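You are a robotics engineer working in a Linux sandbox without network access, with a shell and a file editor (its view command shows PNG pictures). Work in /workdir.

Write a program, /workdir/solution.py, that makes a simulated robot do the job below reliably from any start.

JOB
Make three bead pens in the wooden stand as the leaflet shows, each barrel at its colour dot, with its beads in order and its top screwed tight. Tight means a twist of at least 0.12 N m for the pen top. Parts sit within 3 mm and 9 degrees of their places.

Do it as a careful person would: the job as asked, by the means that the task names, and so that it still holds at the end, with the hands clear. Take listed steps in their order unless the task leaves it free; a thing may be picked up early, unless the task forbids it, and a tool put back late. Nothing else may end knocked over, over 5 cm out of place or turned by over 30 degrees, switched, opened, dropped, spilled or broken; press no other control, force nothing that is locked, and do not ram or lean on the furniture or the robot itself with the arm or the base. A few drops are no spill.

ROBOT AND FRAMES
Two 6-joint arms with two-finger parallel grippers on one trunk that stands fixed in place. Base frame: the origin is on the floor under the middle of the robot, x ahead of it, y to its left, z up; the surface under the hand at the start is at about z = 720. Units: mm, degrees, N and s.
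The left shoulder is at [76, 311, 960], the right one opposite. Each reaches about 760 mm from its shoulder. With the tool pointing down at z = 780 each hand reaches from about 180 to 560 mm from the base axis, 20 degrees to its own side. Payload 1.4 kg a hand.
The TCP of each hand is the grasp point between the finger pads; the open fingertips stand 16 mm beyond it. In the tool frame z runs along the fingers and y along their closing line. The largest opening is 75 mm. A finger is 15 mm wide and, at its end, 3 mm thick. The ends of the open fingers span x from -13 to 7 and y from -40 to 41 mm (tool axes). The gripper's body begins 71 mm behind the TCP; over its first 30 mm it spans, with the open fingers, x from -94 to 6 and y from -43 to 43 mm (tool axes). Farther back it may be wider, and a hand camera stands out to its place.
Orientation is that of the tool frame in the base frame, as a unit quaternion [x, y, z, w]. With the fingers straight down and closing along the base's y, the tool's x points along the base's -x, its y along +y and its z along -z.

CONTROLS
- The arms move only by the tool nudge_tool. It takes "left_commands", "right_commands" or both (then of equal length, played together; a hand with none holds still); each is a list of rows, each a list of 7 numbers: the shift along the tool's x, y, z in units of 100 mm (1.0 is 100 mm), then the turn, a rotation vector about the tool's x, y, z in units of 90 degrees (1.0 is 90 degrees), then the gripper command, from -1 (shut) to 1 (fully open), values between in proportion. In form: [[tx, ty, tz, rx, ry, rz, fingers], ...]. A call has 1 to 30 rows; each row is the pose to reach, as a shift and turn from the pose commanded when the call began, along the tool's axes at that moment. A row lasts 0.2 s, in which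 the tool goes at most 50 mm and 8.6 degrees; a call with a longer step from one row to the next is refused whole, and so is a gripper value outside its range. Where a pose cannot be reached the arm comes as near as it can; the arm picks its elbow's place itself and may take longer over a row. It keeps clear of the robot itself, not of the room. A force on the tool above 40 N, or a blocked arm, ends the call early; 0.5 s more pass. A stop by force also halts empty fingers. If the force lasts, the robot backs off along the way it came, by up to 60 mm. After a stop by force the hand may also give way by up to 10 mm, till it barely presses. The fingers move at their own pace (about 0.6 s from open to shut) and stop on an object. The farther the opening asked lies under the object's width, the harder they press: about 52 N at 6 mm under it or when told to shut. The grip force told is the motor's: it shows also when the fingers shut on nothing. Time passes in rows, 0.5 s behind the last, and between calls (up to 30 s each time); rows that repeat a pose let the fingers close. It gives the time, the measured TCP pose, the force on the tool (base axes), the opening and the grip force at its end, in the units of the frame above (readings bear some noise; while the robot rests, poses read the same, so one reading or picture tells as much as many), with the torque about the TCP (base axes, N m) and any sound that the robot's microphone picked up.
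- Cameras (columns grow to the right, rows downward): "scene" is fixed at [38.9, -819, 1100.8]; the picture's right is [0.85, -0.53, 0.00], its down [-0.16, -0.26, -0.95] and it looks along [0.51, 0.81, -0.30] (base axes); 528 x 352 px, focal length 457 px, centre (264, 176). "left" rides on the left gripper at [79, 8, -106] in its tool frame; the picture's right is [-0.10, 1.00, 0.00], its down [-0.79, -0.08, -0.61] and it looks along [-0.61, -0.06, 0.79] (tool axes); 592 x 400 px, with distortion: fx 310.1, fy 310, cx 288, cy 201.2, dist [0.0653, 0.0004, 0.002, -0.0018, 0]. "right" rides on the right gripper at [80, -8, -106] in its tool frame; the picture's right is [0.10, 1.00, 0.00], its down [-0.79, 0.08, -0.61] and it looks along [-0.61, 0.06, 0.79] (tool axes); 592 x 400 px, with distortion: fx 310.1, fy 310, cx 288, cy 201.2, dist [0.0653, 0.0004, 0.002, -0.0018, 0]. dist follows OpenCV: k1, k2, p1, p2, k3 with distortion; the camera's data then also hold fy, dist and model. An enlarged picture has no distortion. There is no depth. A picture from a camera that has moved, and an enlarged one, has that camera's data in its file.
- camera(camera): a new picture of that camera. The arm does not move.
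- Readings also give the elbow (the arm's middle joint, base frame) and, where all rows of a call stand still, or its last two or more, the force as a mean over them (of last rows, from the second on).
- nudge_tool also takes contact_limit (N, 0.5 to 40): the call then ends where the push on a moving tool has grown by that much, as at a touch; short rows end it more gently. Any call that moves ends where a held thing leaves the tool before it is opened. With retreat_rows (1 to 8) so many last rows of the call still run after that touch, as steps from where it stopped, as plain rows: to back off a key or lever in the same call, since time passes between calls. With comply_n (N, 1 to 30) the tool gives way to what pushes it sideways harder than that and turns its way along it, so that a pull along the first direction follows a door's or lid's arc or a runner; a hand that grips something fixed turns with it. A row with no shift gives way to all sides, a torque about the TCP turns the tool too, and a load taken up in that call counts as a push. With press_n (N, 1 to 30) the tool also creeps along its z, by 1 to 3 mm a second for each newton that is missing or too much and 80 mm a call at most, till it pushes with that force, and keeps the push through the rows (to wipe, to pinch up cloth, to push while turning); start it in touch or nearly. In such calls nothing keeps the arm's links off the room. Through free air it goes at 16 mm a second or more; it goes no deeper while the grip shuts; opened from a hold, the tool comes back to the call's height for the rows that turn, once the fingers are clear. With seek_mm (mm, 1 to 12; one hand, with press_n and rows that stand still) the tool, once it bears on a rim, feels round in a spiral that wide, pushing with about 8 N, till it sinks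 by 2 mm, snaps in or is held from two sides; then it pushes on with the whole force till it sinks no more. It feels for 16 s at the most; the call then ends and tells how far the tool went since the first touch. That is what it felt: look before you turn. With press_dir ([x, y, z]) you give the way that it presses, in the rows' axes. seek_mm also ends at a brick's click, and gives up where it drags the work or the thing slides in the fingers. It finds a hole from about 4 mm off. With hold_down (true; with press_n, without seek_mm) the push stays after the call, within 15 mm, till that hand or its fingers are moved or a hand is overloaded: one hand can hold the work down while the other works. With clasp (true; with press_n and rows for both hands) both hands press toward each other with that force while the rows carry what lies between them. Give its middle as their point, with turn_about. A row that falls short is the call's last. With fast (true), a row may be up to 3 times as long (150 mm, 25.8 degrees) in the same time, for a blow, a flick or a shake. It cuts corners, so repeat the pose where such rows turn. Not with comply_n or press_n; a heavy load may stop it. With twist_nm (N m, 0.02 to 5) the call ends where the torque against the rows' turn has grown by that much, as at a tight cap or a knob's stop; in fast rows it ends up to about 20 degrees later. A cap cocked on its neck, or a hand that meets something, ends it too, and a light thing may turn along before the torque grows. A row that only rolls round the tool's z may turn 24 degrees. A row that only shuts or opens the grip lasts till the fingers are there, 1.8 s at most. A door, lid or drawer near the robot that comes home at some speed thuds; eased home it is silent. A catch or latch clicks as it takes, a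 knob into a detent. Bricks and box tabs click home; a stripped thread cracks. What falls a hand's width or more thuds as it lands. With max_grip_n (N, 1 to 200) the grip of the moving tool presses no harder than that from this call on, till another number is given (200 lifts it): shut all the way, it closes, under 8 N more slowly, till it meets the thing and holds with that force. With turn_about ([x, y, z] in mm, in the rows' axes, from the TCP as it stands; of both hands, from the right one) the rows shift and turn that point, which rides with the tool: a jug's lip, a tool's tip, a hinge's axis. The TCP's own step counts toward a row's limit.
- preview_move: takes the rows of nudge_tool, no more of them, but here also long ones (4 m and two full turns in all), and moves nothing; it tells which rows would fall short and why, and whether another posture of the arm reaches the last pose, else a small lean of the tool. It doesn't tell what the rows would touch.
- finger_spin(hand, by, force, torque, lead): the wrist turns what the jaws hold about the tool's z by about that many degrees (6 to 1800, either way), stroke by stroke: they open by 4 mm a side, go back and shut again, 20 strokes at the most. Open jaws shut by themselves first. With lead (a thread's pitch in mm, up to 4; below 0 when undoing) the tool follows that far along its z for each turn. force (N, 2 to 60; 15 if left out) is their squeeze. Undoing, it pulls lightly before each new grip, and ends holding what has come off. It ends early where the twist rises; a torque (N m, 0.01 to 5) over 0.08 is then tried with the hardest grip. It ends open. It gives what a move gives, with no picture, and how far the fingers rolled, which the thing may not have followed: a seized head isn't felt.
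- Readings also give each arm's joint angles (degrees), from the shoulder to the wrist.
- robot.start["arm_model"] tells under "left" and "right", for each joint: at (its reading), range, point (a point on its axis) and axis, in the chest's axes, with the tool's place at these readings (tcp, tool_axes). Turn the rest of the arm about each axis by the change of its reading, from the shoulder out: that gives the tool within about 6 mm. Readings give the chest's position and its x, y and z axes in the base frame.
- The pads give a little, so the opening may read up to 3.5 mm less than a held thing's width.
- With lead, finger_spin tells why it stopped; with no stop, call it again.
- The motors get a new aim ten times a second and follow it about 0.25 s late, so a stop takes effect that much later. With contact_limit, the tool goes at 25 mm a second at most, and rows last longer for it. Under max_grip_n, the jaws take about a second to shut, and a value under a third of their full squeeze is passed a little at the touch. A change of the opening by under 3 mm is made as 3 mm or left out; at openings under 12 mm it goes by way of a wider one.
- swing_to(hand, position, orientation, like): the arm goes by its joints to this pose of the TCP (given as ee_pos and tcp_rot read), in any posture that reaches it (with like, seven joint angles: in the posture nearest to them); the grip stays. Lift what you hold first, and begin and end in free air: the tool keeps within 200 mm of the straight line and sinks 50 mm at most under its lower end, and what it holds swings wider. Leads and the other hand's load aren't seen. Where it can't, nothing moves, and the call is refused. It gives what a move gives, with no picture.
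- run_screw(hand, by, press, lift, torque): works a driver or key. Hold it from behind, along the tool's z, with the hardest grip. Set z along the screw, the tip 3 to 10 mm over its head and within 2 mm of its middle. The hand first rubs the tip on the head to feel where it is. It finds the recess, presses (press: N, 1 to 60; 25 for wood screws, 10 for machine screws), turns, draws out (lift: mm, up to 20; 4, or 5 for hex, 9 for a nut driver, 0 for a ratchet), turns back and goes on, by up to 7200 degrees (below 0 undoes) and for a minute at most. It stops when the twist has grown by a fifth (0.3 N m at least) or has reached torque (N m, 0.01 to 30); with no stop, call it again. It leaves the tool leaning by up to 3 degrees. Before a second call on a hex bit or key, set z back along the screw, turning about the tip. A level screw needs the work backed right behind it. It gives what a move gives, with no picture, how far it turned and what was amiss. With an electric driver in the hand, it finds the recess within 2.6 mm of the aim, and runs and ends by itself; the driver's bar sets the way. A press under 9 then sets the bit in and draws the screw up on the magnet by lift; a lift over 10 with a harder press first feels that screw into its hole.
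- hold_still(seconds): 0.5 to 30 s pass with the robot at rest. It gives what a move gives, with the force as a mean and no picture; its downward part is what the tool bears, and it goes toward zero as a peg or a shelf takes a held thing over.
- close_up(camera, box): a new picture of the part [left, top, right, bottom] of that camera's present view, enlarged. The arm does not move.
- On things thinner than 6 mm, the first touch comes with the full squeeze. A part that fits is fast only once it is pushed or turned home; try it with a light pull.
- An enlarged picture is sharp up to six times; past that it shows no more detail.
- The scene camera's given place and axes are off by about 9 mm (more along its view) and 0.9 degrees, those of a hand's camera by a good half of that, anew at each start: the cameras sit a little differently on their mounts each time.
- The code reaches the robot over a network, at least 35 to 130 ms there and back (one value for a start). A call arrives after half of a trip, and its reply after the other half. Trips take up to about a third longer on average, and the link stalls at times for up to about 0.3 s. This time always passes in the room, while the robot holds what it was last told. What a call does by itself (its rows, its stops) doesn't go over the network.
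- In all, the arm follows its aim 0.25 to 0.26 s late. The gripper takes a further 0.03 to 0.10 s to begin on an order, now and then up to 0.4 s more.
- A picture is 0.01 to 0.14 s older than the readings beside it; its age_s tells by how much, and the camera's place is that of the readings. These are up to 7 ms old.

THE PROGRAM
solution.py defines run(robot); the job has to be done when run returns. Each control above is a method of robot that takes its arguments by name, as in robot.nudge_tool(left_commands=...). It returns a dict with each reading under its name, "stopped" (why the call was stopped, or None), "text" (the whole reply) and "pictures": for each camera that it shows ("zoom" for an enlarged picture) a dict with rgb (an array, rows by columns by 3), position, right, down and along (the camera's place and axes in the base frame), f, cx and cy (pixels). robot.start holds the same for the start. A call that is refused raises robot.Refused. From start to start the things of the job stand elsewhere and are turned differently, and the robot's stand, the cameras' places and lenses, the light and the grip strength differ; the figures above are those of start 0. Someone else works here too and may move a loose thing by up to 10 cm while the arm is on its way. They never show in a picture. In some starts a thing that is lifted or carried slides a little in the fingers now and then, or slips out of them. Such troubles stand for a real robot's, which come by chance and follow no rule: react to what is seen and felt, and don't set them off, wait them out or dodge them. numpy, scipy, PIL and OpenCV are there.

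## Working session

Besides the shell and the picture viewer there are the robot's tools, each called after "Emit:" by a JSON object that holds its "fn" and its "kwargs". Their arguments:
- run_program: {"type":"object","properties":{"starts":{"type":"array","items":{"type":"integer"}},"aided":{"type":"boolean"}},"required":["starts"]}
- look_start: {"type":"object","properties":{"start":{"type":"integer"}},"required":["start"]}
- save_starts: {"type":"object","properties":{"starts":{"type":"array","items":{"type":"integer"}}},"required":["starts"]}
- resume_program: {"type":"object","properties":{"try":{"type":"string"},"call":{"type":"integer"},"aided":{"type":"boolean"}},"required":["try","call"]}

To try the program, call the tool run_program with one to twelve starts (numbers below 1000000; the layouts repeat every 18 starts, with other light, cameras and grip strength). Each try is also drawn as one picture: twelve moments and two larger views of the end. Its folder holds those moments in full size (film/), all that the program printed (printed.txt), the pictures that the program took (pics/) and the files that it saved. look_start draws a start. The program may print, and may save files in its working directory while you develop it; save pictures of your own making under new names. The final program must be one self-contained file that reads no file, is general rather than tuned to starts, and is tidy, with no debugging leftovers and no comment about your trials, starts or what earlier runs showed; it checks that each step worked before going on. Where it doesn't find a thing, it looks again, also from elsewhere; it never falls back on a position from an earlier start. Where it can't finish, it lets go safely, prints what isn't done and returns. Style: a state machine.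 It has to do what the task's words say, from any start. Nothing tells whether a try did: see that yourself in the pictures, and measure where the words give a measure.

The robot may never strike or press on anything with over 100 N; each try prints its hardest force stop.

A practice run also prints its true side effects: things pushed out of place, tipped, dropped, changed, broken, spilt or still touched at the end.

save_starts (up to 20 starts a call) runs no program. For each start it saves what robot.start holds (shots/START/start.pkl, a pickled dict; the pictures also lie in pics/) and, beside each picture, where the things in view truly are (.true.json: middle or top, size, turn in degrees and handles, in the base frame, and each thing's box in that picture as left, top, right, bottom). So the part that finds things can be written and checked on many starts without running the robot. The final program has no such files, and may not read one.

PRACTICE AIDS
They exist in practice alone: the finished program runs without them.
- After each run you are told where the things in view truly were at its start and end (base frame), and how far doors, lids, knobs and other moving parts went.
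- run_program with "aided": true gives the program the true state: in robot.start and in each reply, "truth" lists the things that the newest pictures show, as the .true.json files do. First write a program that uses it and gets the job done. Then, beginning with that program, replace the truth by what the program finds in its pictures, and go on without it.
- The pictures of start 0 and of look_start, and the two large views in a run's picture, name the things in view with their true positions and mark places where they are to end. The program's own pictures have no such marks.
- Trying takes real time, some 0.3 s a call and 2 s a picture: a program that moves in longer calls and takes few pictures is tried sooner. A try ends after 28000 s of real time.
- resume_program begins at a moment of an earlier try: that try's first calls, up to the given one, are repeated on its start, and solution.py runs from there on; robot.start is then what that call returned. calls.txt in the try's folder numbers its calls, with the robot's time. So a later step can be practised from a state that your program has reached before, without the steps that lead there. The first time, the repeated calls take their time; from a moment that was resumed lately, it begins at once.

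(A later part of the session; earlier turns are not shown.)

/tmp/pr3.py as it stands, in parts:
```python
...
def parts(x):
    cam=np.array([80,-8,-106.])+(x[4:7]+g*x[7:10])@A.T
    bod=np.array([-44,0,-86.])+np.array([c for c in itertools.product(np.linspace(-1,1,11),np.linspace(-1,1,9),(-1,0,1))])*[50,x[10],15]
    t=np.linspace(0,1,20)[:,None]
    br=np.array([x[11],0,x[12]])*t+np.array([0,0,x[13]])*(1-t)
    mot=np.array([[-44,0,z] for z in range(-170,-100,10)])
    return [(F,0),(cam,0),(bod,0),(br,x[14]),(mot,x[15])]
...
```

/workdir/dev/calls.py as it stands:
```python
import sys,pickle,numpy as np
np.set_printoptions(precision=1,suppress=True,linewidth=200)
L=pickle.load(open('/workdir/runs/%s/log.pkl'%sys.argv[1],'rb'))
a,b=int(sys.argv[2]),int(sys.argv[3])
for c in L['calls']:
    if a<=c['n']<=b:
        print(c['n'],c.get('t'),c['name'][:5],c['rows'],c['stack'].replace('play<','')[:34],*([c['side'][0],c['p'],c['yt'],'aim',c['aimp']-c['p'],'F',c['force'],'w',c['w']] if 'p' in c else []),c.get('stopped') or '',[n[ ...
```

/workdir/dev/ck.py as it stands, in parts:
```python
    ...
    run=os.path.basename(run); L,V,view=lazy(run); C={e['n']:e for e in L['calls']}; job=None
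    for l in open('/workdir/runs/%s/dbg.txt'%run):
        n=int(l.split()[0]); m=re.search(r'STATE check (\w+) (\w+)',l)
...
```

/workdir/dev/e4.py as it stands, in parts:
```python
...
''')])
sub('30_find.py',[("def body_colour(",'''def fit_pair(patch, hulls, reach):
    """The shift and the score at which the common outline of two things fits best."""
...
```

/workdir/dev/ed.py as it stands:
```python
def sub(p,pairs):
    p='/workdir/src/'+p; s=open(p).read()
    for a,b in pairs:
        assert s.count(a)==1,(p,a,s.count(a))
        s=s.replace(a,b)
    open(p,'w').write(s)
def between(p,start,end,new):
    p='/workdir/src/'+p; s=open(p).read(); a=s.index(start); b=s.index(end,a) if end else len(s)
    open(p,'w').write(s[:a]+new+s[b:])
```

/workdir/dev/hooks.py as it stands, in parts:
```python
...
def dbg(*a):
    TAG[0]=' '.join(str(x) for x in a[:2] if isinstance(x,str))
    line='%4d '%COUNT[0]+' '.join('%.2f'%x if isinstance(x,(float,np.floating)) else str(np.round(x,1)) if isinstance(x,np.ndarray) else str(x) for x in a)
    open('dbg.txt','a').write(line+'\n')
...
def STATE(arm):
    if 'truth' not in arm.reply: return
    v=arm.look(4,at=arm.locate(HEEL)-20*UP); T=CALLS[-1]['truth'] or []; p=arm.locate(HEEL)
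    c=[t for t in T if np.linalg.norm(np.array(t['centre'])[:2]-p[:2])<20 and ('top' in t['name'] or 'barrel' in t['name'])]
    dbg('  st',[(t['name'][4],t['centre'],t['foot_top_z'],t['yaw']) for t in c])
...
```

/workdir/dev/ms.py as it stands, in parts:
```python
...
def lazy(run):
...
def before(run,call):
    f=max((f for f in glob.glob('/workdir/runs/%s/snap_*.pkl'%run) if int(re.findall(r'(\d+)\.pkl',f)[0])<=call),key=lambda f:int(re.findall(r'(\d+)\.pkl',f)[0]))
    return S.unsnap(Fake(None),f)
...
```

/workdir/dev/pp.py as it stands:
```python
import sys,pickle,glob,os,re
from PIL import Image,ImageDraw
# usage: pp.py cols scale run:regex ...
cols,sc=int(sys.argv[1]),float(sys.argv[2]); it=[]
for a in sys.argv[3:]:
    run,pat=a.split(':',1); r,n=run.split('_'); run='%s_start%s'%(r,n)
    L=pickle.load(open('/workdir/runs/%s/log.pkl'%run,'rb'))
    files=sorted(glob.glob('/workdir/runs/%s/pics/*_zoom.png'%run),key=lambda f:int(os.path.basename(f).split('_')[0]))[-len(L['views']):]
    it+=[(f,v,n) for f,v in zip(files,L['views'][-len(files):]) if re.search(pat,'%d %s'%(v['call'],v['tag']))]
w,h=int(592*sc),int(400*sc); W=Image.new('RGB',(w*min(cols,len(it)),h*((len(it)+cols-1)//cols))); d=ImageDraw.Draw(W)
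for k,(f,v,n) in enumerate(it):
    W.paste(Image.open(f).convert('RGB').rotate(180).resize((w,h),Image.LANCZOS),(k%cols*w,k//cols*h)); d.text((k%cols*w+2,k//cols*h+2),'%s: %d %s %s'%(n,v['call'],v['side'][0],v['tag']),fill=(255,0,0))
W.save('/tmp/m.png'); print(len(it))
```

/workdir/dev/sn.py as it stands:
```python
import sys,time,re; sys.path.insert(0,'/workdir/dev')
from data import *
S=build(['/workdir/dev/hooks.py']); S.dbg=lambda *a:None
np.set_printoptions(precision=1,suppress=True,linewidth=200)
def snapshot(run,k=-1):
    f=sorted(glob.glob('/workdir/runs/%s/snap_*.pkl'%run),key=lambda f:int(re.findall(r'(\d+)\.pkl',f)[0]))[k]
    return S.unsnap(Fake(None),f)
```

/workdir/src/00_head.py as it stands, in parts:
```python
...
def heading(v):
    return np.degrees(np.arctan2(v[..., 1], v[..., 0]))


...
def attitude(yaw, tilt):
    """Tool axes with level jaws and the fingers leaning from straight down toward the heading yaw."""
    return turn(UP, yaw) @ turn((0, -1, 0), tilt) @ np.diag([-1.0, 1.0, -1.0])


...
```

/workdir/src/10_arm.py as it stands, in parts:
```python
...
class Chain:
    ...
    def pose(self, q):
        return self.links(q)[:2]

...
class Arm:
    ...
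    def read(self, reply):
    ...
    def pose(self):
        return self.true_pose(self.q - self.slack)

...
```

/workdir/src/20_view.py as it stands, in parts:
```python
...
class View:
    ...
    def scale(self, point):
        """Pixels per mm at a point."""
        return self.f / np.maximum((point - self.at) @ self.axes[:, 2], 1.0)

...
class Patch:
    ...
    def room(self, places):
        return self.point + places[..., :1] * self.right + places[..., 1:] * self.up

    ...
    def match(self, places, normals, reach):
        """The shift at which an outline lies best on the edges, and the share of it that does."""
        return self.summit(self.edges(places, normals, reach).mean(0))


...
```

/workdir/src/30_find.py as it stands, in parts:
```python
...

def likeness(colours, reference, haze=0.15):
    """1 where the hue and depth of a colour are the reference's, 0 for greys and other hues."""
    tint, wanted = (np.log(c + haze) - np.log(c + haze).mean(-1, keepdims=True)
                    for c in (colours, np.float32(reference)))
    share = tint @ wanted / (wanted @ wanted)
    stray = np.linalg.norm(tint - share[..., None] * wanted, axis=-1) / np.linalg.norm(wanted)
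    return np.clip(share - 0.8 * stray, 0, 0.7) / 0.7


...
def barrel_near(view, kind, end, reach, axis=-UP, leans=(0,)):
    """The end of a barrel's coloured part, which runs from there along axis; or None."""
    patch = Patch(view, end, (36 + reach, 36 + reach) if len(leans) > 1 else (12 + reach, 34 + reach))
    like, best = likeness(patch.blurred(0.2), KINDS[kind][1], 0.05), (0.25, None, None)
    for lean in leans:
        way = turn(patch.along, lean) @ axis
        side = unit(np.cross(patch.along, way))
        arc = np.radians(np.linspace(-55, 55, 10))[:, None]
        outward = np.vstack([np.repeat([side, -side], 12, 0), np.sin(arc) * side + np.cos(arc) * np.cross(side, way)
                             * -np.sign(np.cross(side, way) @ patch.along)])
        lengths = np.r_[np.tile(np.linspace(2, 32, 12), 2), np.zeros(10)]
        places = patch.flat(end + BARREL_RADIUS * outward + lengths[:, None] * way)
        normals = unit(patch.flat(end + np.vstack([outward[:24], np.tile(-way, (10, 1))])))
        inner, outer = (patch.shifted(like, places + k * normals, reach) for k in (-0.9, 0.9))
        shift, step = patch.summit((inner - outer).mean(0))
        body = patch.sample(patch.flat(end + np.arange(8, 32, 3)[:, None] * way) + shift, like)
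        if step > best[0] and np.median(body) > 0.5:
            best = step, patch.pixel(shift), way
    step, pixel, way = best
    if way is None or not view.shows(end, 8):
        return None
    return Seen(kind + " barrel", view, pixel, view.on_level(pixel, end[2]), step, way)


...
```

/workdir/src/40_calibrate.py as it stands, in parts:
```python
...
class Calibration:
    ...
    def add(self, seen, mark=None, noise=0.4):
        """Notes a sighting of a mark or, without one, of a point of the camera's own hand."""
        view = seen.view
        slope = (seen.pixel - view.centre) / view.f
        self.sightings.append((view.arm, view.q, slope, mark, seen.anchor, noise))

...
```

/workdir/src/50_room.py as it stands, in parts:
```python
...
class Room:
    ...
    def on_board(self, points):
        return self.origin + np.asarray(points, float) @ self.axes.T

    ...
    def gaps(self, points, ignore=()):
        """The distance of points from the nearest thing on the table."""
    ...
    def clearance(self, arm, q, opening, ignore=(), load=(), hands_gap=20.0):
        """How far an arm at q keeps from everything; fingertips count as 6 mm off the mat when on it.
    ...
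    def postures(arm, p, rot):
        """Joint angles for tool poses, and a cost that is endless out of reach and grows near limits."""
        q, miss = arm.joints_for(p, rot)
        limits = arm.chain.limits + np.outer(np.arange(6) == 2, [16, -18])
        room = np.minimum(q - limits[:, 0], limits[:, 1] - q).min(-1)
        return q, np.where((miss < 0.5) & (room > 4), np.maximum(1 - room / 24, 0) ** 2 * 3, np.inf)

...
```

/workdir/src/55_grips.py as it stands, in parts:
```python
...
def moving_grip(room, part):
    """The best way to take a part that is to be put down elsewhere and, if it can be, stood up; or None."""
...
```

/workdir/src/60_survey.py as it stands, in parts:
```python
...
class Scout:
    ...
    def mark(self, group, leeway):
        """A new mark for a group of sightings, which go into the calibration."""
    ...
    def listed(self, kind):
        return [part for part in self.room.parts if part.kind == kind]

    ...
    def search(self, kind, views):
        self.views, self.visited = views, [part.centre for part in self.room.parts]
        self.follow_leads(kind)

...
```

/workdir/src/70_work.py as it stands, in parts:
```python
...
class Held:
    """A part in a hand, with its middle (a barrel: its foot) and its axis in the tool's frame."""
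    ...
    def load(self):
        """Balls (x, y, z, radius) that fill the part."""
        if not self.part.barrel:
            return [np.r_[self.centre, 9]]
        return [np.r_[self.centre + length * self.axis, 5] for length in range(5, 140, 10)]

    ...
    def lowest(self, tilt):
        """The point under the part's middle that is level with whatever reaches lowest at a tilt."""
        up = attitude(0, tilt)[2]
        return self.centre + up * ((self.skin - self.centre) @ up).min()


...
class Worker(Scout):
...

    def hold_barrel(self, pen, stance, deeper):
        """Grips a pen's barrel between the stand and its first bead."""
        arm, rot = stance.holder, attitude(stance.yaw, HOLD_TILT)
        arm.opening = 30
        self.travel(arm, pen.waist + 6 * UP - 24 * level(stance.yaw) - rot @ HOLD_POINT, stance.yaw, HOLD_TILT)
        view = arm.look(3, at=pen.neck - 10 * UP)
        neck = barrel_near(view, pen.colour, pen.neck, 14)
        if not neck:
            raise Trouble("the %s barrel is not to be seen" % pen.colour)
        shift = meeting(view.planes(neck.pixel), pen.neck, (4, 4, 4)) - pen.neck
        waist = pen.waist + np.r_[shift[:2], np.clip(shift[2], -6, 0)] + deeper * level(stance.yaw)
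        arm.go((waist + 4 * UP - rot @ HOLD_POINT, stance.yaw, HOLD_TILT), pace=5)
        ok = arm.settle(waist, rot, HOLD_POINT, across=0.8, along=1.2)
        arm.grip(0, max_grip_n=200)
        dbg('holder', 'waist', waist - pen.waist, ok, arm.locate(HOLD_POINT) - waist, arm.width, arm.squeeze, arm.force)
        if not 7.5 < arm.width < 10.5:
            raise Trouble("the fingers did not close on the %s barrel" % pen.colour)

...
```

View /tmp/m.png

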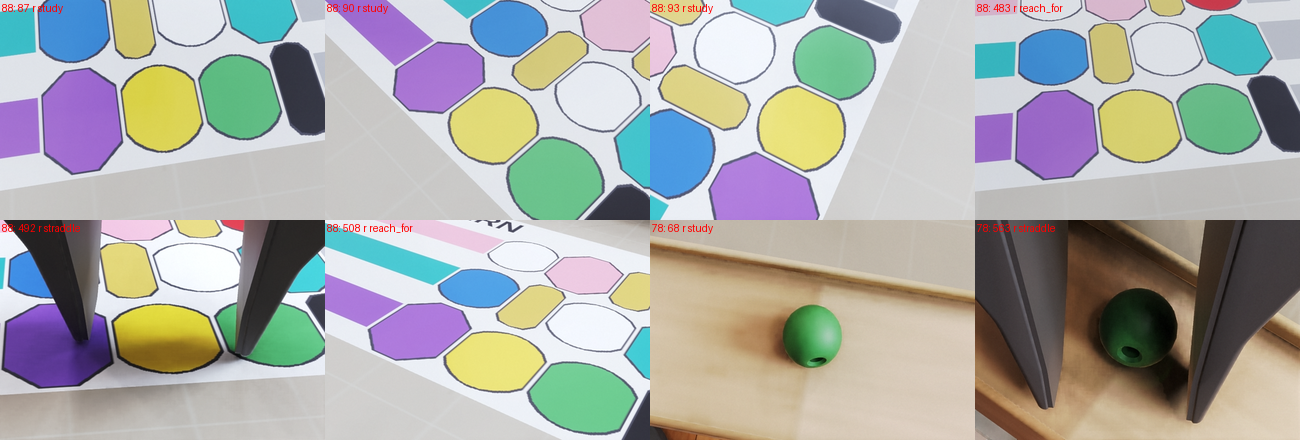

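```bash
cd /workdir; python3 - <<'E'
import json,glob
seen=set()
for n in (0,3,16):
  for f in glob.glob('shots/%d/pics/*.true.json'%n)+glob.glob('shots/%d/*.true.json'%n):
    T=json.load(open(f)); T=T if isinstance(T,list) else T.get('things',T)
    for t in T:
        if 'bead' not in t['name'] and 'pen' not in t['name'] and (n,t['name']) not in seen: seen.add((n,t['name'])); print(n,{k:v for k,v in t.items() if k in('name','centre','size','yaw')})
E
cat > dev/stu.py <<'E'
import sys,pickle,glob,re,numpy as np
for d in sorted(glob.glob('/workdir/runs/03[5-9]_*')):
    try: L=pickle.load(open(d+'/log.pkl','rb')); D=open(d+'/dbg.txt').read().split('\n')
    except Exception: continue
    T={c['n']:c.get('truth') for c in L['calls']}
    if not any(T.values()): continue
    done=set()
    for i,l in enumerate(D):
        if '  axis' in l and 'study' in D[i-1]:
            m=re.match(r'\s*(\d+) study (\w+) \[(.*?)\]',D[i-1]); n=int(m[1]); at=np.array(m[3].split(),float)
            near=[t for t in T.get(n) or [] if ('bead' in t['name'] or 'top' in t['name']) and np.linalg.norm(np.array(t['centre'])-at)<24]
            a=re.search(r'axis \[(.*?)\] (\S+) (\S+)',l); key=(m[2],tuple(np.round(at[:2]/20)))
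            k=1+('study '+m[2] in D[i-2])+('study '+m[2] in D[i-2] and 'study '+m[2] in D[i-3])
            if key in done: continue
            done.add(key)
            print('%s %s %s %s z%.1f n%d'%('R' if near else 'F',a[2],a[3],m[2],float(a[1].split(',')[2]),k),d[-2:],at[:2].round().astype(int))
E
python3 dev/stu.py | sort > /tmp/stu.txt; grep -c ^R /tmp/stu.txt; grep ^F /tmp/stu.txt | awk '$2>0.42'; grep ^R /tmp/stu.txt | head -24; echo; grep ^R /tmp/stu.txt | grep -v top | grep "z1.0"
```

```text
86
F 0.43 -0.03 top z0.0 n3 67 [ 391 -136]
F 0.43 -0.07 top z0.0 n3 58 [ 426 -174]
F 0.43 0.00 green z0.4 n3 42 [ 368 -270]
F 0.43 0.00 top z0.0 n3 83 [ 383 -208]
F 0.44 -0.00 blue z0.4 n3 39 [ 324 -331]
F 0.44 -0.01 top z0.0 n3 47 [ 388 -135]
F 0.44 -0.02 top z0.0 n3 83 [ 387 -132]
F 0.45 -0.04 top z0.0 n3 67 [395 -90]
F 0.46 -0.05 top z0.0 n3 59 [ 418 -258]
F 0.47 -0.02 top z0.0 n3 83 [ 376 -164]
F 0.52 -0.20 gold z1.0 n3 88 [ 436 -405]
F 0.52 0.00 top z0.0 n3 66 [490 155]
F 0.54 -0.09 purple z0.0 n3 67 [ 325 -183]
F 0.54 0.00 top z1.0 n3 86 [ 347 -151]
F 0.55 0.00 top z1.0 n3 72 [364 -65]
F 0.56 0.00 top z1.0 n3 36 [363 -66]
F 0.56 0.00 top z1.0 n3 76 [303  12]
F 0.57 0.00 top z1.0 n3 44 [290  72]
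F 0.57 0.00 top z1.0 n3 87 [474  56]
F 0.58 0.00 top z1.0 n3 52 [ 367 -122]
F 0.58 0.00 top z1.0 n3 53 [335  46]
F 0.58 0.00 top z1.0 n3 66 [422 121]
F 0.58 0.00 top z1.0 n3 85 [294  64]
F 0.59 0.00 top z1.0 n3 54 [ 336 -144]
F 0.59 0.00 top z1.0 n3 54 [363 -65]
F 0.59 0.00 top z1.0 n3 59 [240  26]
F 0.59 0.00 top z1.0 n3 81 [418  75]
F 0.60 0.00 top z1.0 n3 41 [264 -90]
F 0.60 0.00 top z1.0 n3 42 [349   6]
F 0.60 0.00 top z1.0 n3 44 [266 173]
F 0.60 0.00 top z1.0 n3 49 [298  64]
F 0.60 0.00 top z1.0 n3 70 [ 370 -121]
F 0.60 0.00 top z1.0 n3 73 [252 -51]
F 0.61 0.00 top z0.0 n3 69 [484 208]
F 0.61 0.00 top z1.0 n3 36 [ 336 -146]
F 0.61 0.00 top z1.0 n3 62 [290  71]
F 0.61 0.00 top z1.0 n3 78 [346   9]
F 0.61 0.00 top z1.0 n3 88 [ 368 -122]
F 0.62 0.00 top z1.0 n3 47 [266  12]
F 0.62 0.00 top z1.0 n3 52 [ 416 -209]
F 0.62 0.00 top z1.0 n3 53 [380  24]
F 0.62 0.00 top z1.0 n3 58 [303  13]
F 0.62 0.00 top z1.0 n3 59 [264 -89]
F 0.62 0.00 top z1.0 n3 62 [267 174]
F 0.62 0.00 top z1.0 n3 70 [ 420 -207]
F 0.63 0.00 top z1.0 n3 38 [270 -60]
F 0.63 0.00 top z1.0 n3 45 [418  80]
F 0.63 0.00 top z1.0 n3 63 [339  62]
F 0.63 0.00 top z1.0 n3 66 [404 -83]
F 0.63 0.00 top z1.0 n3 67 [296  64]
F 0.63 0.00 top z1.0 n3 69 [437 118]
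F 0.63 0.00 top z1.0 n3 73 [339 -70]
F 0.63 0.00 top z1.0 n3 80 [292  72]
F 0.64 0.00 top z1.0 n3 41 [237  26]
F 0.64 0.00 top z1.0 n3 45 [335  72]
F 0.64 0.00 top z1.0 n3 45 [340  66]
F 0.64 0.00 top z1.0 n3 72 [ 337 -144]
F 0.64 0.00 top z1.0 n3 81 [341  62]
F 0.65 0.00 top z1.0 n3 51 [402 -64]
F 0.65 0.00 top z1.0 n3 55 [339 -70]
F 0.65 0.00 top z1.0 n3 63 [419  74]
F 0.65 0.00 top z1.0 n3 87 [404 -68]
F 0.65 0.00 top z1.0 n3 88 [ 417 -208]
F 0.66 0.00 top z1.0 n3 65 [275  10]
F 0.66 0.00 top z1.0 n3 66 [340   7]
F 0.66 0.00 top z1.0 n3 69 [403 -64]
F 0.68 0.00 top z1.0 n3 80 [267 175]
R 0.38 -0.05 black z0.0 n3 47 [285 133]
R 0.39 0.00 black z0.0 n3 83 [221 115]
R 0.39 0.01 black z0.0 n3 47 [224 114]
R 0.41 -0.14 black z1.0 n3 83 [275   8]
R 0.43 -0.06 black z0.0 n3 83 [286 135]
R 0.44 -0.07 top z0.0 n3 58 [255 172]
R 0.53 0.05 white z0.5 n3 55 [539 -76]
R 0.54 0.00 top z1.0 n3 42 [330  93]
R 0.55 0.00 top z1.0 n3 47 [222 112]
R 0.55 0.00 top z1.0 n3 49 [211 194]
R 0.56 0.00 top z1.0 n3 59 [252 117]
R 0.57 0.00 top z0.0 n3 52 [332 -74]
R 0.57 0.00 top z1.0 n3 39 [268  36]
R 0.57 0.00 top z1.0 n3 54 [429  -2]
R 0.57 0.00 top z1.0 n3 63 [365 -84]
R 0.57 0.00 top z1.0 n3 72 [432   4]
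R 0.57 0.00 top z1.0 n3 81 [368 -81]
R 0.58 -0.04 top z0.0 n3 86 [344 -45]
R 0.58 0.00 top z0.0 n3 70 [334 -72]
R 0.58 0.00 top z1.0 n3 47 [283 132]
R 0.58 0.00 top z1.0 n3 76 [264 170]
R 0.58 0.00 top z1.0 n3 78 [328  95]
R 0.58 0.00 top z1.0 n3 83 [284 130]
R 0.58 0.00 top z1.0 n3 85 [300 150]

R 0.41 -0.14 black z1.0 n3 83 [275   8]
```

```bash
cd /workdir; grep -v top /tmp/stu.txt | awk '$2>0.46' | tr '\n' ';'; echo; grep top /tmp/stu.txt | awk '$2>0.42 && $2<0.56' | tr '\n' ';'; echo; grep -n "TROUBLE" runs/039_start83/dbg.txt | head -12;  grep -n "TROUBLE" runs/039_start85/dbg.txt | head -12; grep -n "TROUBLE" runs/039_start81/dbg.txt
```

```text
F 0.52 -0.20 gold z1.0 n3 88 [ 436 -405];F 0.54 -0.09 purple z0.0 n3 67 [ 325 -183];R 0.53 0.05 white z0.5 n3 55 [539 -76];R 0.70 0.16 pink z0.6 n3 47 [276  -4];R 0.71 0.31 green z0.2 n3 42 [ 251 -285];R 0.75 0.11 green z0.2 n3 78 [ 252 -283];R 0.75 0.40 pink z0.6 n3 65 [ 314 -100];R 0.77 0.17 pink z0.6 n3 83 [282  -2];R 0.79 0.10 pink z0.6 n3 38 [ 244 -278];R 0.80 0.38 pink z0.6 n3 83 [ 198 -187];R 0.84 0.60 pink z0.6 n3 47 [ 196 -187];R 0.86 0.45 pink z0.6 n3 65 [ 197 -186];R 0.89 0.00 blue z0.2 n2 57 [ 162 -227];R 0.90 0.00 blue z0.2 n2 75 [ 160 -230];
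F 0.43 -0.03 top z0.0 n3 67 [ 391 -136];F 0.43 -0.07 top z0.0 n3 58 [ 426 -174];F 0.43 0.00 top z0.0 n3 83 [ 383 -208];F 0.44 -0.01 top z0.0 n3 47 [ 388 -135];F 0.44 -0.02 top z0.0 n3 83 [ 387 -132];F 0.45 -0.04 top z0.0 n3 67 [395 -90];F 0.46 -0.05 top z0.0 n3 59 [ 418 -258];F 0.47 -0.02 top z0.0 n3 83 [ 376 -164];F 0.52 0.00 top z0.0 n3 66 [490 155];F 0.54 0.00 top z1.0 n3 86 [ 347 -151];F 0.55 0.00 top z1.0 n3 72 [364 -65];R 0.44 -0.07 top z0.0 n3 58 [255 172];R 0.54 0.00 top z1.0 n3 42 [330  93];R 0.55 0.00 top z1.0 n3 47 [222 112];R 0.55 0.00 top z1.0 n3 49 [211 194];
177: 459 TROUBLE the pink part did not come between the fingers
255: 605 TROUBLE the gold part is not where it was
609:1227 TROUBLE the top part is not on the teal pen
714:1542 TROUBLE no top part is to be found
761:1776 TROUBLE no top part is to be found
805:2003 TROUBLE the top part did not come between the fingers
858:2179 TROUBLE the fingers did not close on the top part
18: 108 TROUBLE the pink barrel is not where it was
23: 117 TROUBLE the pink barrel is not where it was
28: 126 TROUBLE the pink barrel is not where it was
36: 146 TROUBLE the pink barrel is not to be seen over its socket
42: 154 TROUBLE no clear way for the right arm
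48: 162 TROUBLE no clear way for the right arm
54: 169 TROUBLE no clear way for the right arm
60: 177 TROUBLE no clear way for the right arm
66: 185 TROUBLE no clear way for the right arm
72: 193 TROUBLE no clear way for the right arm
83: 228 TROUBLE the teal barrel is not to be seen over its socket
19: 108 TROUBLE the pink barrel is not to be seen over its socket
34: 148 TROUBLE the teal barrel is not to be seen over its socket
144: 333 TROUBLE the pink part is not where it was
```

```bash
cd /workdir/dev; cat > t1.py <<'E'
from ms import *
import time
run='039_start78'; j=before(run,570); room=j.room; pen=room.pens[2]
part=j.listed('green')[0]; print(part, room.origin)
g=S.moving_grip(room,part); print(g.yaw,g.tilt,g.last_tilt,g.cost)
L=pickle.load(open('/workdir/runs/%s/log.pkl'%run,'rb'))
c=[c for c in L['calls'] if c['n']==569][0]; arm=g.arm; arm.q=c['q']
print(c['p'],c['yt'],c['w'])
E
python3 t1.py; sed -n 298,311p ../runs/039_start78/dbg.txt; python3 calls.py 039_start78 566 572
```

```text
Part(kind='green', mark=Mark(at=array([ 250.3, -282.5,  727. ]), leeway=0.7, z=np.float64(727.0)), rise=0.0, axis=array([-0.9, -0.5,  0.2]), facing=np.float64(-149.99999999999997), barrel=False) [422.6  54.4   0. ]
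30.00000000000001 -10 -10 68.83455559944092
[ 248.4 -282.9  737.8] [ 30.3 -12. ] 13.9
 539 STATE fetch purple green 773.50
 539 grip green False right [ 250.3 -282.5  727. ] 30.00 -10 -10 68.83
 543 confirm by outline green 0.84 0.14
 543 confirm green 0.84 [ 0.2 -0.1  0. ]
 555 low green 0.80 [ 0.2 -0.5] 3.00
 555   miss [-14.2   4.7   0. ]
 563 low green 0.77 [0.1 0.6] 0.54
 563   miss [ 7.8 -2.   0. ]
 568 low green 0.71 [0.2 0.7] 0.43
 568   miss [ 2.3 -0.7  0. ]
 569 grip 13.90 20.60
 571 STATE move purple green 817.30
 571 TROUBLE no place to put the green part down
 571 STATE recover purple green 817.30
566 811.6 nudge 4 dip<touch_down<straddle<take r [ 248.4 -282.9  737.8] [ 30.3 -11.6] aim [-1.5 -1.7 -4. ] F [-0.5  1.   4.3] w 26.2  
567 812.7 nudge 3 dip<touch_down<straddle<take r [ 248.4 -282.9  737.9] [ 30.3 -11.8] aim [-5.8 -2.5 -7.2] F [-0.6  0.6  7.8] w 26.2  
568 None close 0 look<straddle<take<fetch<run  
569 814.0 nudge 3 grip<take<fetch<run r [ 248.4 -282.9  737.8] [ 30.3 -12. ] aim [ 0.8 -1.2 -0.8] F [-0.7  0.3  1.2] w 13.9  
570 815.5 nudge 5 follow<go<shift<take r [ 246.1 -284.6  747. ] [ 29.9 -12.6] aim [1.  0.3 4.2] F [ 1.6 -0.9 -2.2] w 13.9  
571 817.3 nudge 6 follow<go<shift<take r [ 249.  -284.   782.6] [ 29.9 -12.3] aim [5.1 0.7 4.2] F [ 0.6 -0.7 -2.1] w 13.9  
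572 821.6 nudge 8 follow<go<shift<recover r [ 248.7 -284.1  807. ] [ 29.9 -12.5] aim [6.4 1.  5.5] F [-0.6 -0.1 -1.9] w 13.9  
```

```bash
cd /workdir/dev; cat >> t1.py <<'E'
arm.width=13.9
p,rot=arm.pose(); centre=rot.T@(part.centre-p)*[1,0,1]
held=S.Held(arm,part,g,centre,rot.T@part.axis,13.9); room.parts.remove(part)
print(centre,held.lowest(-10))
spots = room.on_board([(x, y, S.MAT_Z) for x in range(-135, 96, 23) for y in range(-180, 391, 30)])
spots = spots[room.gaps(spots + 7 * S.UP) > 24]; print(len(spots))
swings = np.arange(-90, 91, 15)
yaws = S.heading(spots - arm.chain.base)[:, None] + swings
rot = S.attitude(yaws, -10.)
p = spots[:, None] + S.UP - rot @ held.lowest(-10)
q, cost = room.postures(arm, np.array([p, p + 45 * S.UP]), rot)
print(np.isfinite(cost).mean((1,2)))
ok=np.isfinite(cost).all(0)
print(np.sort(room.clearance(arm,q[0][ok],30,hands_gap=-np.inf))[::-1][:30], spots[ok.any(1)][:,:2].round())
print(arm.chain.limits)
E
python3 t1.py | tail -32
```

```text
 [ 311.   23.]
 [ 311.   53.]
 [ 335. -127.]
 [ 335.  -97.]
 [ 335.  -67.]
 [ 335.  -37.]
 [ 334.   53.]
 [ 358. -126.]
 [ 358.  -96.]
 [ 358.  -66.]
 [ 358.  -36.]
 [ 357.   54.]
 [ 381. -126.]
 [ 381.  -96.]
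 [ 404. -126.]
 [ 404.  -96.]
 [ 427. -126.]
 [ 427.  -96.]
 [ 450. -125.]
 [ 450.  -95.]
 [ 473.  -95.]
 [ 496.  -95.]
 [ 496.  -65.]
 [ 496.  -35.]
 [ 519.  -95.]
 [ 519.  -65.]]
[[-148.  173.]
 [ -88.  118.]
 [   2.  175.]
 [ -88.   88.]
 [   2.  178.]
 [-118.  118.]]
```

```bash
cd /workdir/dev; python3 t1.py | head -12; sed -n 5,60p ../runs/039_start85/dbg.txt | cut -c1-170; sed -n 10,40p ../runs/039_start81/dbg.txt | cut -c1-170
```

```text
Part(kind='green', mark=Mark(at=array([ 250.3, -282.5,  727. ]), leeway=0.7, z=np.float64(727.0)), rise=0.0, axis=array([-0.9, -0.5,  0.2]), facing=np.float64(-149.99999999999997), barrel=False) [422.6  54.4   0. ]
30.00000000000001 -10 -10 68.83455559944092
[ 248.4 -282.9  737.8] [ 30.3 -12. ] 13.9
[-4.3 -0.  10.1] [-5.7 -0.  17.9]
124
[0.3 0.3]
[3.9 3.9 3.9 3.9 3.9 3.9 3.9 3.9 3.9 3.9 3.9 3.9 3.9 3.9 3.9 3.9 3.9 3.9 3.9 3.9 3.9 3.9 3.9 3.9 3.9 3.9 3.9 3.9 3.9 3.9] [[ 289. -127.]
 [ 289.  -97.]
 [ 289.  -67.]
 [ 289.  -37.]
 [ 288.   -7.]
 [ 288.   23.]
  78   axis [0.0, 0.0, 1.0] 0.58 0.00 [0.6 0.6]
  81 study top [292.   65.5 733. ] 0.49
  84 study top [293.4  64.9 733. ] 0.52
  87 study top [294.1  64.5 733. ] 0.59
  87   axis [0.0, 0.0, 1.0] 0.58 0.00 [0.6 0.6]
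  91 study top [ 362.3 -221.5  733. ] None
  94 study top [ 362.3 -221.5  733. ] None
  98 study top [203.9 187.2 727. ] 0.65
 101 study top [205.7 186.9 727. ] 0.72
 104 study top [205.3 187.1 727. ] 0.64
 104   axis [0.0, 0.0, 1.0] 0.69 0.00 [0.7 0.7]
 104 STATE choose None None 142.60
 104 STATE fetch_barrel pink barrel 142.60
 108 TROUBLE the pink barrel is not where it was
 108 STATE recover pink barrel 151.40
 108 STATE resume pink barrel 151.40
 108 STATE choose pink barrel 151.40
 108 STATE fetch_barrel pink barrel 151.40
 117 TROUBLE the pink barrel is not where it was
 117 STATE recover pink barrel 163.80
 117 STATE resume pink barrel 163.80
 117 STATE choose pink barrel 163.80
 117 STATE fetch_barrel pink barrel 163.80
 126 TROUBLE the pink barrel is not where it was
 126 STATE recover pink barrel 176.20
 126 STATE resume pink barrel 176.20
 126 STATE choose pink barrel 176.20
 126 STATE fetch_barrel pink barrel 176.20
 139 barrel pink right 41.43 50 [ 0.1 -0.9 -1.1] 9.30 51.00
 140 STATE place pink barrel 198.10
 146   foot [-0.8 -1.7] 1.29 [None, np.float32(0.57)]
 146 TROUBLE the pink barrel is not to be seen over its socket
 146 STATE recover pink barrel 211.50
 147 STATE inspect pink barrel 213.80
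 154 pen moved teal [ 0.  -0.2 -0. ]
 154 STATE resume pink barrel 229.30
 154 STATE place pink barrel 229.30
 154 TROUBLE no clear way for the right arm
 154 STATE recover pink barrel 229.30
 155 STATE inspect pink barrel 232.70
 162 pen moved teal [ 0.5 -0.3 -0. ]
 162 STATE resume pink barrel 242.30
 162 STATE place pink barrel 242.30
 162 TROUBLE no clear way for the right arm
 162 STATE recover pink barrel 242.30
 163 STATE inspect pink barrel 245.60
 169 pen moved teal [-0.6 -0.  -0. ]
 169 STATE resume pink barrel 253.90
 169 STATE place pink barrel 253.90
 169 TROUBLE no clear way for the right arm
 169 STATE recover pink barrel 253.90
 170 STATE inspect pink barrel 257.20
 177 pen moved teal [ 0.2 -0.1 -0. ]
 177 STATE resume pink barrel 267.00
 177 STATE place pink barrel 267.00
 177 TROUBLE no clear way for the right arm
  88 study top [339.6  66.8 727. ] 0.59
  91 study top [341.   61.5 727. ] 0.60
  94 study top [341.2  62.  727. ] 0.62
  94   axis [0.0, 0.0, 1.0] 0.64 0.00 [0.6 0.6]
  94 STATE choose None None 128.20
  94 STATE fetch_barrel pink barrel 128.20
 101 barrel pink right 29.13 55 [ 0.2 -0.3  0.9] 9.30 51.70
 102 STATE place pink barrel 148.50
 108   foot [-1.9 -2.4] 1.14 [None, np.float32(1.0)]
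 108 TROUBLE the pink barrel is not to be seen over its socket
 108 STATE recover pink barrel 161.80
 109 STATE resume pink barrel 164.30
 109 STATE place pink barrel 164.30
 115   foot [ 0.2 -1.7] 1.47 [np.float32(0.31), np.float32(0.99)]
 115   in hand [-0.3 -3.8  1.1] [-4.7  4.7 56.6] off [ 2.4 -0.2 28.8]
 120   foot [-0.1 -1.3] 1.44 [np.float32(0.5), np.float32(1.0)]
 120   in hand [-0.2  1.  -1. ] [-3.3  3.  56.8] off [1.  2.3 8.4]
 128  sunk True 26.88 [-1.3 -2.2  1.5]
 131 STATE check pink barrel 191.90
 132 STATE choose pink barrel 191.90
 132 STATE fetch_barrel teal barrel 191.90
 141 barrel teal left -28.32 60 [ 0.2 -0.7  1.7] 9.30 51.90
 142 STATE place teal barrel 216.40
 148   foot [0.5 0.2] 0.37 [np.float32(0.93), np.float32(1.0)]
 148 TROUBLE the teal barrel is not to be seen over its socket
 148 STATE recover teal barrel 228.70
 149 STATE resume teal barrel 231.20
 149 STATE place teal barrel 231.20
 155   foot [-0.   0.1] 0.48 [np.float32(0.93), np.float32(0.99)]
 155   in hand [-0.1 -0.7 -2.6] [ 1.8 -0.8 57. ] off [-5.   3.  22.7]
 159   foot [0.1 0.1] 0.46 [np.float32(0.87), np.float32(1.0)]
```

```bash
cd /workdir; python3 dev/pp.py 4 0.55 039_85:'^(108|117|126|135|136|144|145|146|226|227|228) ' 039_81:'^(106|107|108|147|148) '; python3 dev/calls.py 039_start85 139 148 | cut -c1-200
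```

```text
11
139 195.3 nudge 3 grip<take_barrel<fetch_barrel<run r [ 454.1 -221.   788.6] [41.4 49.9] aim [2.9 3.2 3.2] F [-1.6 -0.9  0.9] w 9.3  
140 198.1 nudge 11 follow<go<shift<take_barrel r [ 453.9 -221.   837.3] [41.4 49.7] aim [ 5.1  1.1 10.7] F [-0.3  0.  -2.8] w 9.3  
141 204.5 nudge 28 follow<travel<seat<place r [369.7 172.9 858.5] [56.7 50.3] aim [ 0.9 -0.3 -7.2] F [-3.2 -4.2  0.6] w 9.3  
142 209.3 nudge 18 follow<travel<face<watch l [209.3 170.4 895.1] [ 1.5 47.9] aim [-0.4  0.6 -2.8] F [-1.4 -0.3  1.6] w 75.0  
143 210.4 hold_ 0 rest<look<measure_barrel<seat<plac r [369.9 173.2 858.7] [56.7 50.3] aim [ 0.7 -0.6 -7.3] F [-2.1 -3.5  0.2] w 9.3  
144 None close 0 look<measure_barrel<seat<place<run  
145 211.5 hold_ 0 rest<look<measure_barrel<seat<plac l [209.1 169.6 895.5] [ 1.2 48. ] aim [-0.2  1.4 -3.1] F [-1.1 -0.9  2. ] w 75.0  
146 None close 0 look<measure_barrel<seat<place<run  
147 213.8 nudge 8 follow<go<shift<recover r [369.4 172.7 874. ] [56.8 49.6] aim [ 1.2  4.4 22.1] F [-0.2  0.5 -2.5] w 9.3  
148 220.5 nudge 29 follow<travel<park<surroundings r [ 254.3 -411.8  964.1] [-19.8   6.1] aim [-0.2 -2.2 -1.5] F [ 1.8 -0.4  1.4] w 9.3  
```

View /tmp/m.png

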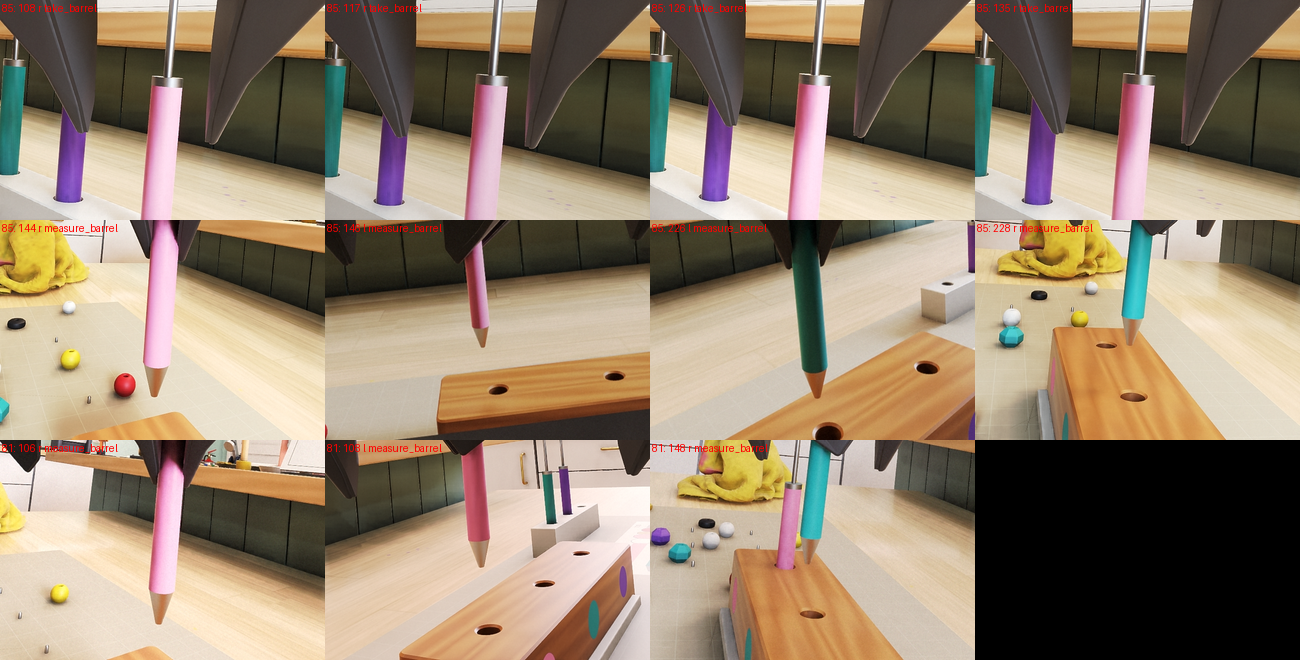

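```bash
cd /workdir/dev; cat > t2.py <<'E'
from ed import *
sub('30_find.py',[('def likeness(colours, reference, haze=0.15):','def likeness(colours, reference, haze=0.15, full=0.7):'),
('''1 where the hue and depth of a colour are the reference's, 0 for greys and other hues.''','''1 where a colour has the reference's hue and the share full of its depth, 0 for greys and other hues.'''),
("np.clip(share - 0.8 * stray, 0, 0.7) / 0.7","np.clip((share - 0.8 * stray) / full, 0, 1)"),
("KINDS[kind][1], 0.05), (0.25","KINDS[kind][1], 0.05, FULL[0]), (0.25")])
sub('../dev/hooks.py',[("RES=[]","RES=[]; FULL=[0.7]")])
E
python3 t2.py; cat > t1.py <<'E'
from ms import *
out=[]
for run in sorted(os.path.basename(d) for d in glob.glob('/workdir/runs/03[89]_*')):
    L,V,view=lazy(run); D=open('/workdir/runs/%s/dbg.txt'%run).read().split('\n')
    states=[(int(l.split()[0]),l.split()[3]) for l in D if ' STATE ' in l]
    mb=[n for n in V if V[n][1]['tag']=='measure_barrel']
    for n in V:
        tag=V[n][1]['tag']
        if tag not in('take_barrel','hold_barrel','measure_barrel'): continue
        col=[c for k,c in states if k<n][-1]
        j=before(run,n); v=view(n); pen=[p for p in j.room.pens if p.colour==col][0]
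        if tag=='take_barrel':
            b=[b for b in j.room.barrels if b.kind==col]
            if not b: continue
            args=(b[0].mark.at,14)
        elif tag=='hold_barrel': args=(pen.neck,14)
        else:
            k=mb.index(n); own=view(mb[k//2*2]); p,rot=own.arm.pose()
            args=(p-51*S.UP,16,S.UP,np.arange(-8,9.0,2))
        r=[]
        for full in (0.7,0.4,0.25):
            S.FULL[0]=full; s=S.barrel_near(v,col,*args); r.append(s)
        ref=r[1] or r[2]
        if ref is None or any(s is None or s.score<0.6 or np.linalg.norm(s.pixel-ref.pixel)/v.scale(args[0])>0.8 for s in r):
            print(run[-2:],n,tag[:4],col,[s and ('%.2f'%s.score,((s.pixel-ref.pixel)/v.scale(args[0])).round(1).tolist()) for s in r])
        out.append(1)
print(len(out))
E
python3 t1.py
```

```text
54 99 take pink [('0.56', [0.0, -0.0]), ('0.61', [0.0, 0.0]), ('0.66', [-0.0, 0.0])]
54 1055 hold teal [('0.54', [0.1, -0.0]), ('0.74', [0.0, 0.0]), ('0.78', [-0.0, 0.0])]
55 112 meas pink [('1.00', [-0.5, 0.6]), ('1.00', [0.0, 0.0]), ('1.00', [-0.0, -0.2])]
55 142 meas teal [('0.95', [-0.2, 0.9]), ('0.99', [0.0, 0.0]), ('0.99', [-0.0, -0.2])]
55 167 meas purple [('1.00', [0.0, 0.0]), ('1.00', [0.0, 0.0]), ('1.00', [-0.3, -0.9])]
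58 172 meas teal [('0.79', [0.1, 0.0]), ('0.97', [0.0, 0.0]), ('0.99', [0.0, -0.8])]
59 111 take pink [('0.54', [0.0, 0.0]), ('0.57', [0.0, 0.0]), ('0.59', [-0.0, -0.0])]
59 119 meas pink [('0.32', [-0.2, -0.1]), ('0.56', [0.0, 0.0]), ('0.82', [1.0, 0.0])]
59 125 meas pink [('0.38', [-1.1, -0.3]), ('0.80', [0.0, 0.0]), ('0.91', [0.0, 0.1])]
59 154 meas teal [('0.55', [-0.1, 0.0]), ('0.89', [0.0, 0.0]), ('0.99', [0.1, -0.0])]
65 156 meas pink [('0.83', [-0.1, -0.0]), ('0.99', [0.0, 0.0]), ('1.00', [-0.0, 1.1])]
66 107 take pink [('0.58', [0.0, -0.1]), ('0.63', [0.0, 0.0]), ('0.68', [-0.0, 0.0])]
66 118 meas pink [('0.94', [-0.5, 0.9]), ('0.90', [0.0, 0.0]), ('0.85', [0.0, -0.2])]
66 125 meas pink [('0.99', [0.6, 0.6]), ('0.98', [0.0, 0.0]), ('0.97', [-0.0, -0.1])]
66 165 meas teal [('0.61', [-0.1, 0.0]), ('0.93', [0.0, 0.0]), ('0.98', [-0.0, -0.9])]
69 131 meas teal [('0.98', [-0.1, 0.9]), ('0.98', [0.0, 0.0]), ('0.97', [-0.0, -0.0])]
69 137 meas teal [('0.98', [-0.1, 1.0]), ('0.99', [0.0, 0.0]), ('0.98', [-0.0, -0.1])]
70 97 take pink [('0.56', [0.0, -0.0]), ('0.58', [0.0, 0.0]), ('0.59', [-0.0, 0.1])]
70 112 meas pink [('0.80', [0.0, 0.2]), ('0.95', [0.0, 0.0]), ('1.00', [-0.1, 0.8])]
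70 119 meas pink [('0.79', [-0.0, 0.2]), ('0.94', [0.0, 0.0]), ('1.00', [-0.7, 0.6])]
70 183 meas purple [('0.93', [0.1, 1.0]), ('0.96', [0.0, 0.0]), ('0.94', [-0.0, -0.0])]
70 1266 hold pink [None, None, None]
70 1273 hold pink [None, None, None]
70 1280 hold pink [None, None, None]
72 1850 hold teal [('0.60', [0.2, -0.1]), ('0.83', [0.0, 0.0]), ('0.86', [-0.1, 0.0])]
73 101 meas pink [('1.00', [0.0, -0.0]), ('1.00', [0.0, 0.0]), ('1.00', [-0.8, -0.1])]
73 137 meas teal [('0.66', [-0.1, 0.0]), ('0.96', [0.0, 0.0]), ('0.97', [-0.1, -0.8])]
73 1117 hold teal [('0.51', [0.2, -0.1]), ('0.75', [0.0, 0.0]), ('0.84', [-0.3, 0.1])]
75 121 take pink [('0.58', [0.0, -0.0]), ('0.64', [0.0, 0.0]), ('0.71', [0.0, 0.0])]
75 130 meas pink [('0.75', [0.0, -0.0]), ('0.91', [0.0, 0.0]), ('1.00', [-0.0, 1.0])]
76 173 meas purple [('1.00', [-0.1, -0.2]), ('1.00', [0.0, 0.0]), ('1.00', [0.1, -0.8])]
78 106 take pink [('0.57', [0.0, -0.0]), ('0.62', [0.0, 0.0]), ('0.68', [-0.0, 0.0])]
81 98 take pink [('0.60', [0.1, -0.0]), ('0.67', [0.0, 0.0]), ('0.76', [-0.0, 0.0])]
81 106 meas pink [None, ('0.46', [0.0, 0.0]), ('0.60', [0.8, -0.1])]
81 113 meas pink [('0.32', [-1.2, 0.1]), ('0.75', [0.0, 0.0]), ('0.87', [0.0, 0.0])]
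81 119 meas pink [('0.41', [-1.0, -0.0]), ('0.81', [0.0, 0.0]), ('0.94', [-0.1, 0.9])]
83 182 meas pink [('0.73', [-0.1, -0.0]), ('0.88', [0.0, 0.0]), ('1.00', [0.5, 0.6])]
85 144 meas pink [None, ('0.37', [0.0, 0.0]), ('0.77', [1.0, 0.1])]
85 146 meas pink [('0.55', [-0.2, 0.2]), ('0.71', [0.0, 0.0]), ('0.79', [0.0, -0.1])]
85 226 meas teal [('0.49', [1.7, -0.1]), ('0.93', [0.0, 0.0]), ('0.99', [0.7, -0.3])]
86 103 take pink [('0.53', [0.1, -0.0]), ('0.57', [0.0, 0.0]), ('0.61', [-0.0, 0.0])]
86 111 meas pink [('0.33', [-1.8, -0.1]), ('0.73', [0.0, 0.0]), ('0.85', [0.0, -0.0])]
86 117 meas pink [('0.47', [-1.5, -0.2]), ('0.84', [0.0, 0.0]), ('0.95', [0.5, 1.1])]
86 1767 hold purple [('0.53', [1.5, 15.8]), ('0.74', [0.0, 0.0]), ('0.83', [0.1, 0.3])]
88 128 take pink [('0.56', [0.0, -0.0]), ('0.60', [0.0, 0.0]), ('0.65', [-0.0, 0.0])]
88 136 meas pink [('0.69', [-0.0, 0.0]), ('0.84', [0.0, 0.0]), ('1.00', [-0.1, 0.9])]
88 172 meas teal [('0.74', [-0.1, 0.1]), ('0.97', [0.0, 0.0]), ('0.96', [-0.0, -0.8])]
88 202 meas purple [('0.82', [-0.0, 0.8]), ('0.94', [0.0, 0.0]), ('0.91', [-0.0, -0.1])]
415
```

```bash
cd /workdir; sed -n '583,625p' runs/039_start83/dbg.txt | cut -c1-170;  python3 dev/pp.py 5 0.45 039_83:'^(119[0-9]|120[0-9]|121[0-9]|122[0-7]) '; python3 dev/calls.py 039_start83 1200 1215 | cut -c1-200
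```

```text
1189   measure [-0.3 -1.1 -2.7] hold [ 0.2 -0.4 -0.2] tip [-3.7  1.7 -2.4] rel [ 6.3 -3.3 12.4] res [-0.1]
1196   hover True was 4.7
1199   held own 0.59 fingers 0.67 [ 0.9 -4.3] arc 2.37 [-0.4  1.1] depth -1.0
1199   bead below 0.44 [ 0.1 -0.2]
1199   rod right 0.87 0.00 [0.  0.1]
1199   bead below 0.44 [ 0.2 -0.3]
1199   rod left 0.48 2.00 [ 2.  -1.4]
1199   measure [-0.5 -1.5 -3.7] hold [ 0.6 -0.3 -0.8] tip [-5.8  0.9 -1.8] rel [2.9 0.2 4.3] res [0.4]
1201   hover True was 2.3
1203   held own 0.63 fingers 0.65 [ 1.3 -4.3] arc 2.45 [-0.2  1.1] depth -0.8
1203   bead below 0.45 [ 0.  -0.4]
1203   rod right 0.85 0.00 [0.1 0.1]
1203   bead below 0.40 [-1.4  0. ]
1203   rod left 0.60 1.00 []
1203   measure [-0.3 -1.9 -3.6] hold [ 0.5 -0.4 -0.7] tip [-6.5  0.5 -1.9] rel [ 1.3 -0.8  5.2] res []
1206  sunk False [-2.8  3.3  4.2]
1208   held own 0.58 fingers 0.54 [ 1.2 -2.2] arc 2.92 [-0.2 -0. ] depth -0.2
1208   bead below 0.49 [0.4 0.3]
1208   bead below 0.36 [-2.8 -0.4]
1208   measure [-0.3 -1.2 -2.2] hold [ 0.1 -0.4 -0.2] tip [-6.3  0.1 -1.6] rel [ 0.8  0.4 -1.6] res []
1210 STATE check teal top 1909.10
1211 check top 0.39 [ 3. -3.] gap 0.46
1215 check top 0.24 [ 5.7 10.2] gap 0.17
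1219 check top 0.20 [ 4.6 -1.8] gap 0.05
1223 check top 0.16 [-3.4 -1. ] gap 0.27
1227 check top 0.33 [  1. -11.] gap 0.84
1227 TROUBLE the top part is not on the teal pen
1227 STATE recover teal top 1952.50
1227 STATE inspect teal top 1952.50
1234 pen moved pink [-1.9  0.2 -0. ]
1234 pen moved teal [ 1.9  1.  -0. ]
1234 pen moved purple [-3.6 -0.4  0. ]
1237 check teal 0.79 [-3.9 -2.4] gap 0.17
1237 STATE resume teal top 1971.50
1237 STATE look_again teal top 1971.50
1237 STATE choose teal top 1971.50
1237 STATE fetch teal top 1971.50
1237 grip top True right [223.8 111.9 733.2] 78.31 20 20 0.99
1242 confirm by outline top 0.62 0.08
1242 confirm top 0.62 [ 0.4 -1.4  0. ]
1249 low top 0.65 [-0.9 -1.8] 2.27
1249   miss [-4.1  1.8  0. ]
1258 low top 0.68 [-1.3 -1.3] 1.94
11
1200 1899.6 nudge 6 trim<settle<hover<line_up l [359.5  58.4 896.5] [-48.9  13.3] aim [-1.8 -3.2 -1.6] F [ 0.9 -0.7  0.7] w 11.6  
1201 1900.9 nudge 3 trim<settle<hover<line_up l [358.5  58.1 896.5] [-49.   13.2] aim [-1.  -2.4 -1.6] F [-1.4  1.2 -0.2] w 11.6  
1202 None close 0 look<measure<line_up<thread<place  
1203 None close 0 look<measure<line_up<thread<place  
1204 1903.2 nudge 7 dip<sink<thread<place l [357.4  58.9 889.8] [-49.   12.2] aim [ -2.   -1.2 -10. ] F [-2.4  1.3  2.9] w 11.6  
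1205 1904.5 nudge 3 dip<sink<thread<place l [357.4  58.8 889.6] [-49.   12.2] aim [ -2.5  -0.7 -12.7] F [-2.7  1.9  3.6] w 11.6  
1206 1905.7 nudge 3 dip<sink<thread<place l [358.   58.4 889.5] [-49.   12.2] aim [ -3.6   0.1 -15.6] F [-2.8  3.3  4.2] w 11.6  
1207 None close 0 look<measure<thread<place<run  
1208 None close 0 look<measure<thread<place<run  
1209 1907.3 nudge 3 grip<thread<place<run l [357.3  58.9 884.8] [-49.   11.5] aim [-0.7 -2.1  2.5] F [ 2.  -1.7  0.3] w 23.8  ['heard: thud']
1210 1909.1 nudge 6 follow<go<shift<thread l [347.4  71.7 913.2] [-48.7  11. ] aim [ 3.1 -1.9 12.6] F [-1.3 -0.9 -1.7] w 23.8  
1211 None close 0 look<has_layer<check<run<run  
1212 1914.2 nudge 21 follow<travel<park<has_layer r [ 255.4 -411.3  959. ] [-19.7   4.7] aim [ 5.5 -3.3  2.3] F [-1.6  1.6 -1.6] w 26.4  
1213 1916.9 nudge 10 follow<travel<face<has_layer l [337.7 117.9 943.2] [-68.9  44.9] aim [ 0.1 -1.   3.8] F [ 2.3 -1.3  1.5] w 23.8  
1214 1918.0 hold_ 0 rest<look<has_layer<check<run l [337.7 117.8 943.2] [-68.9  45. ] aim [ 0.2 -1.   3.9] F [ 2.3 -0.7  0.5] w 23.8  
1215 None close 0 look<has_layer<check<run<run  
```

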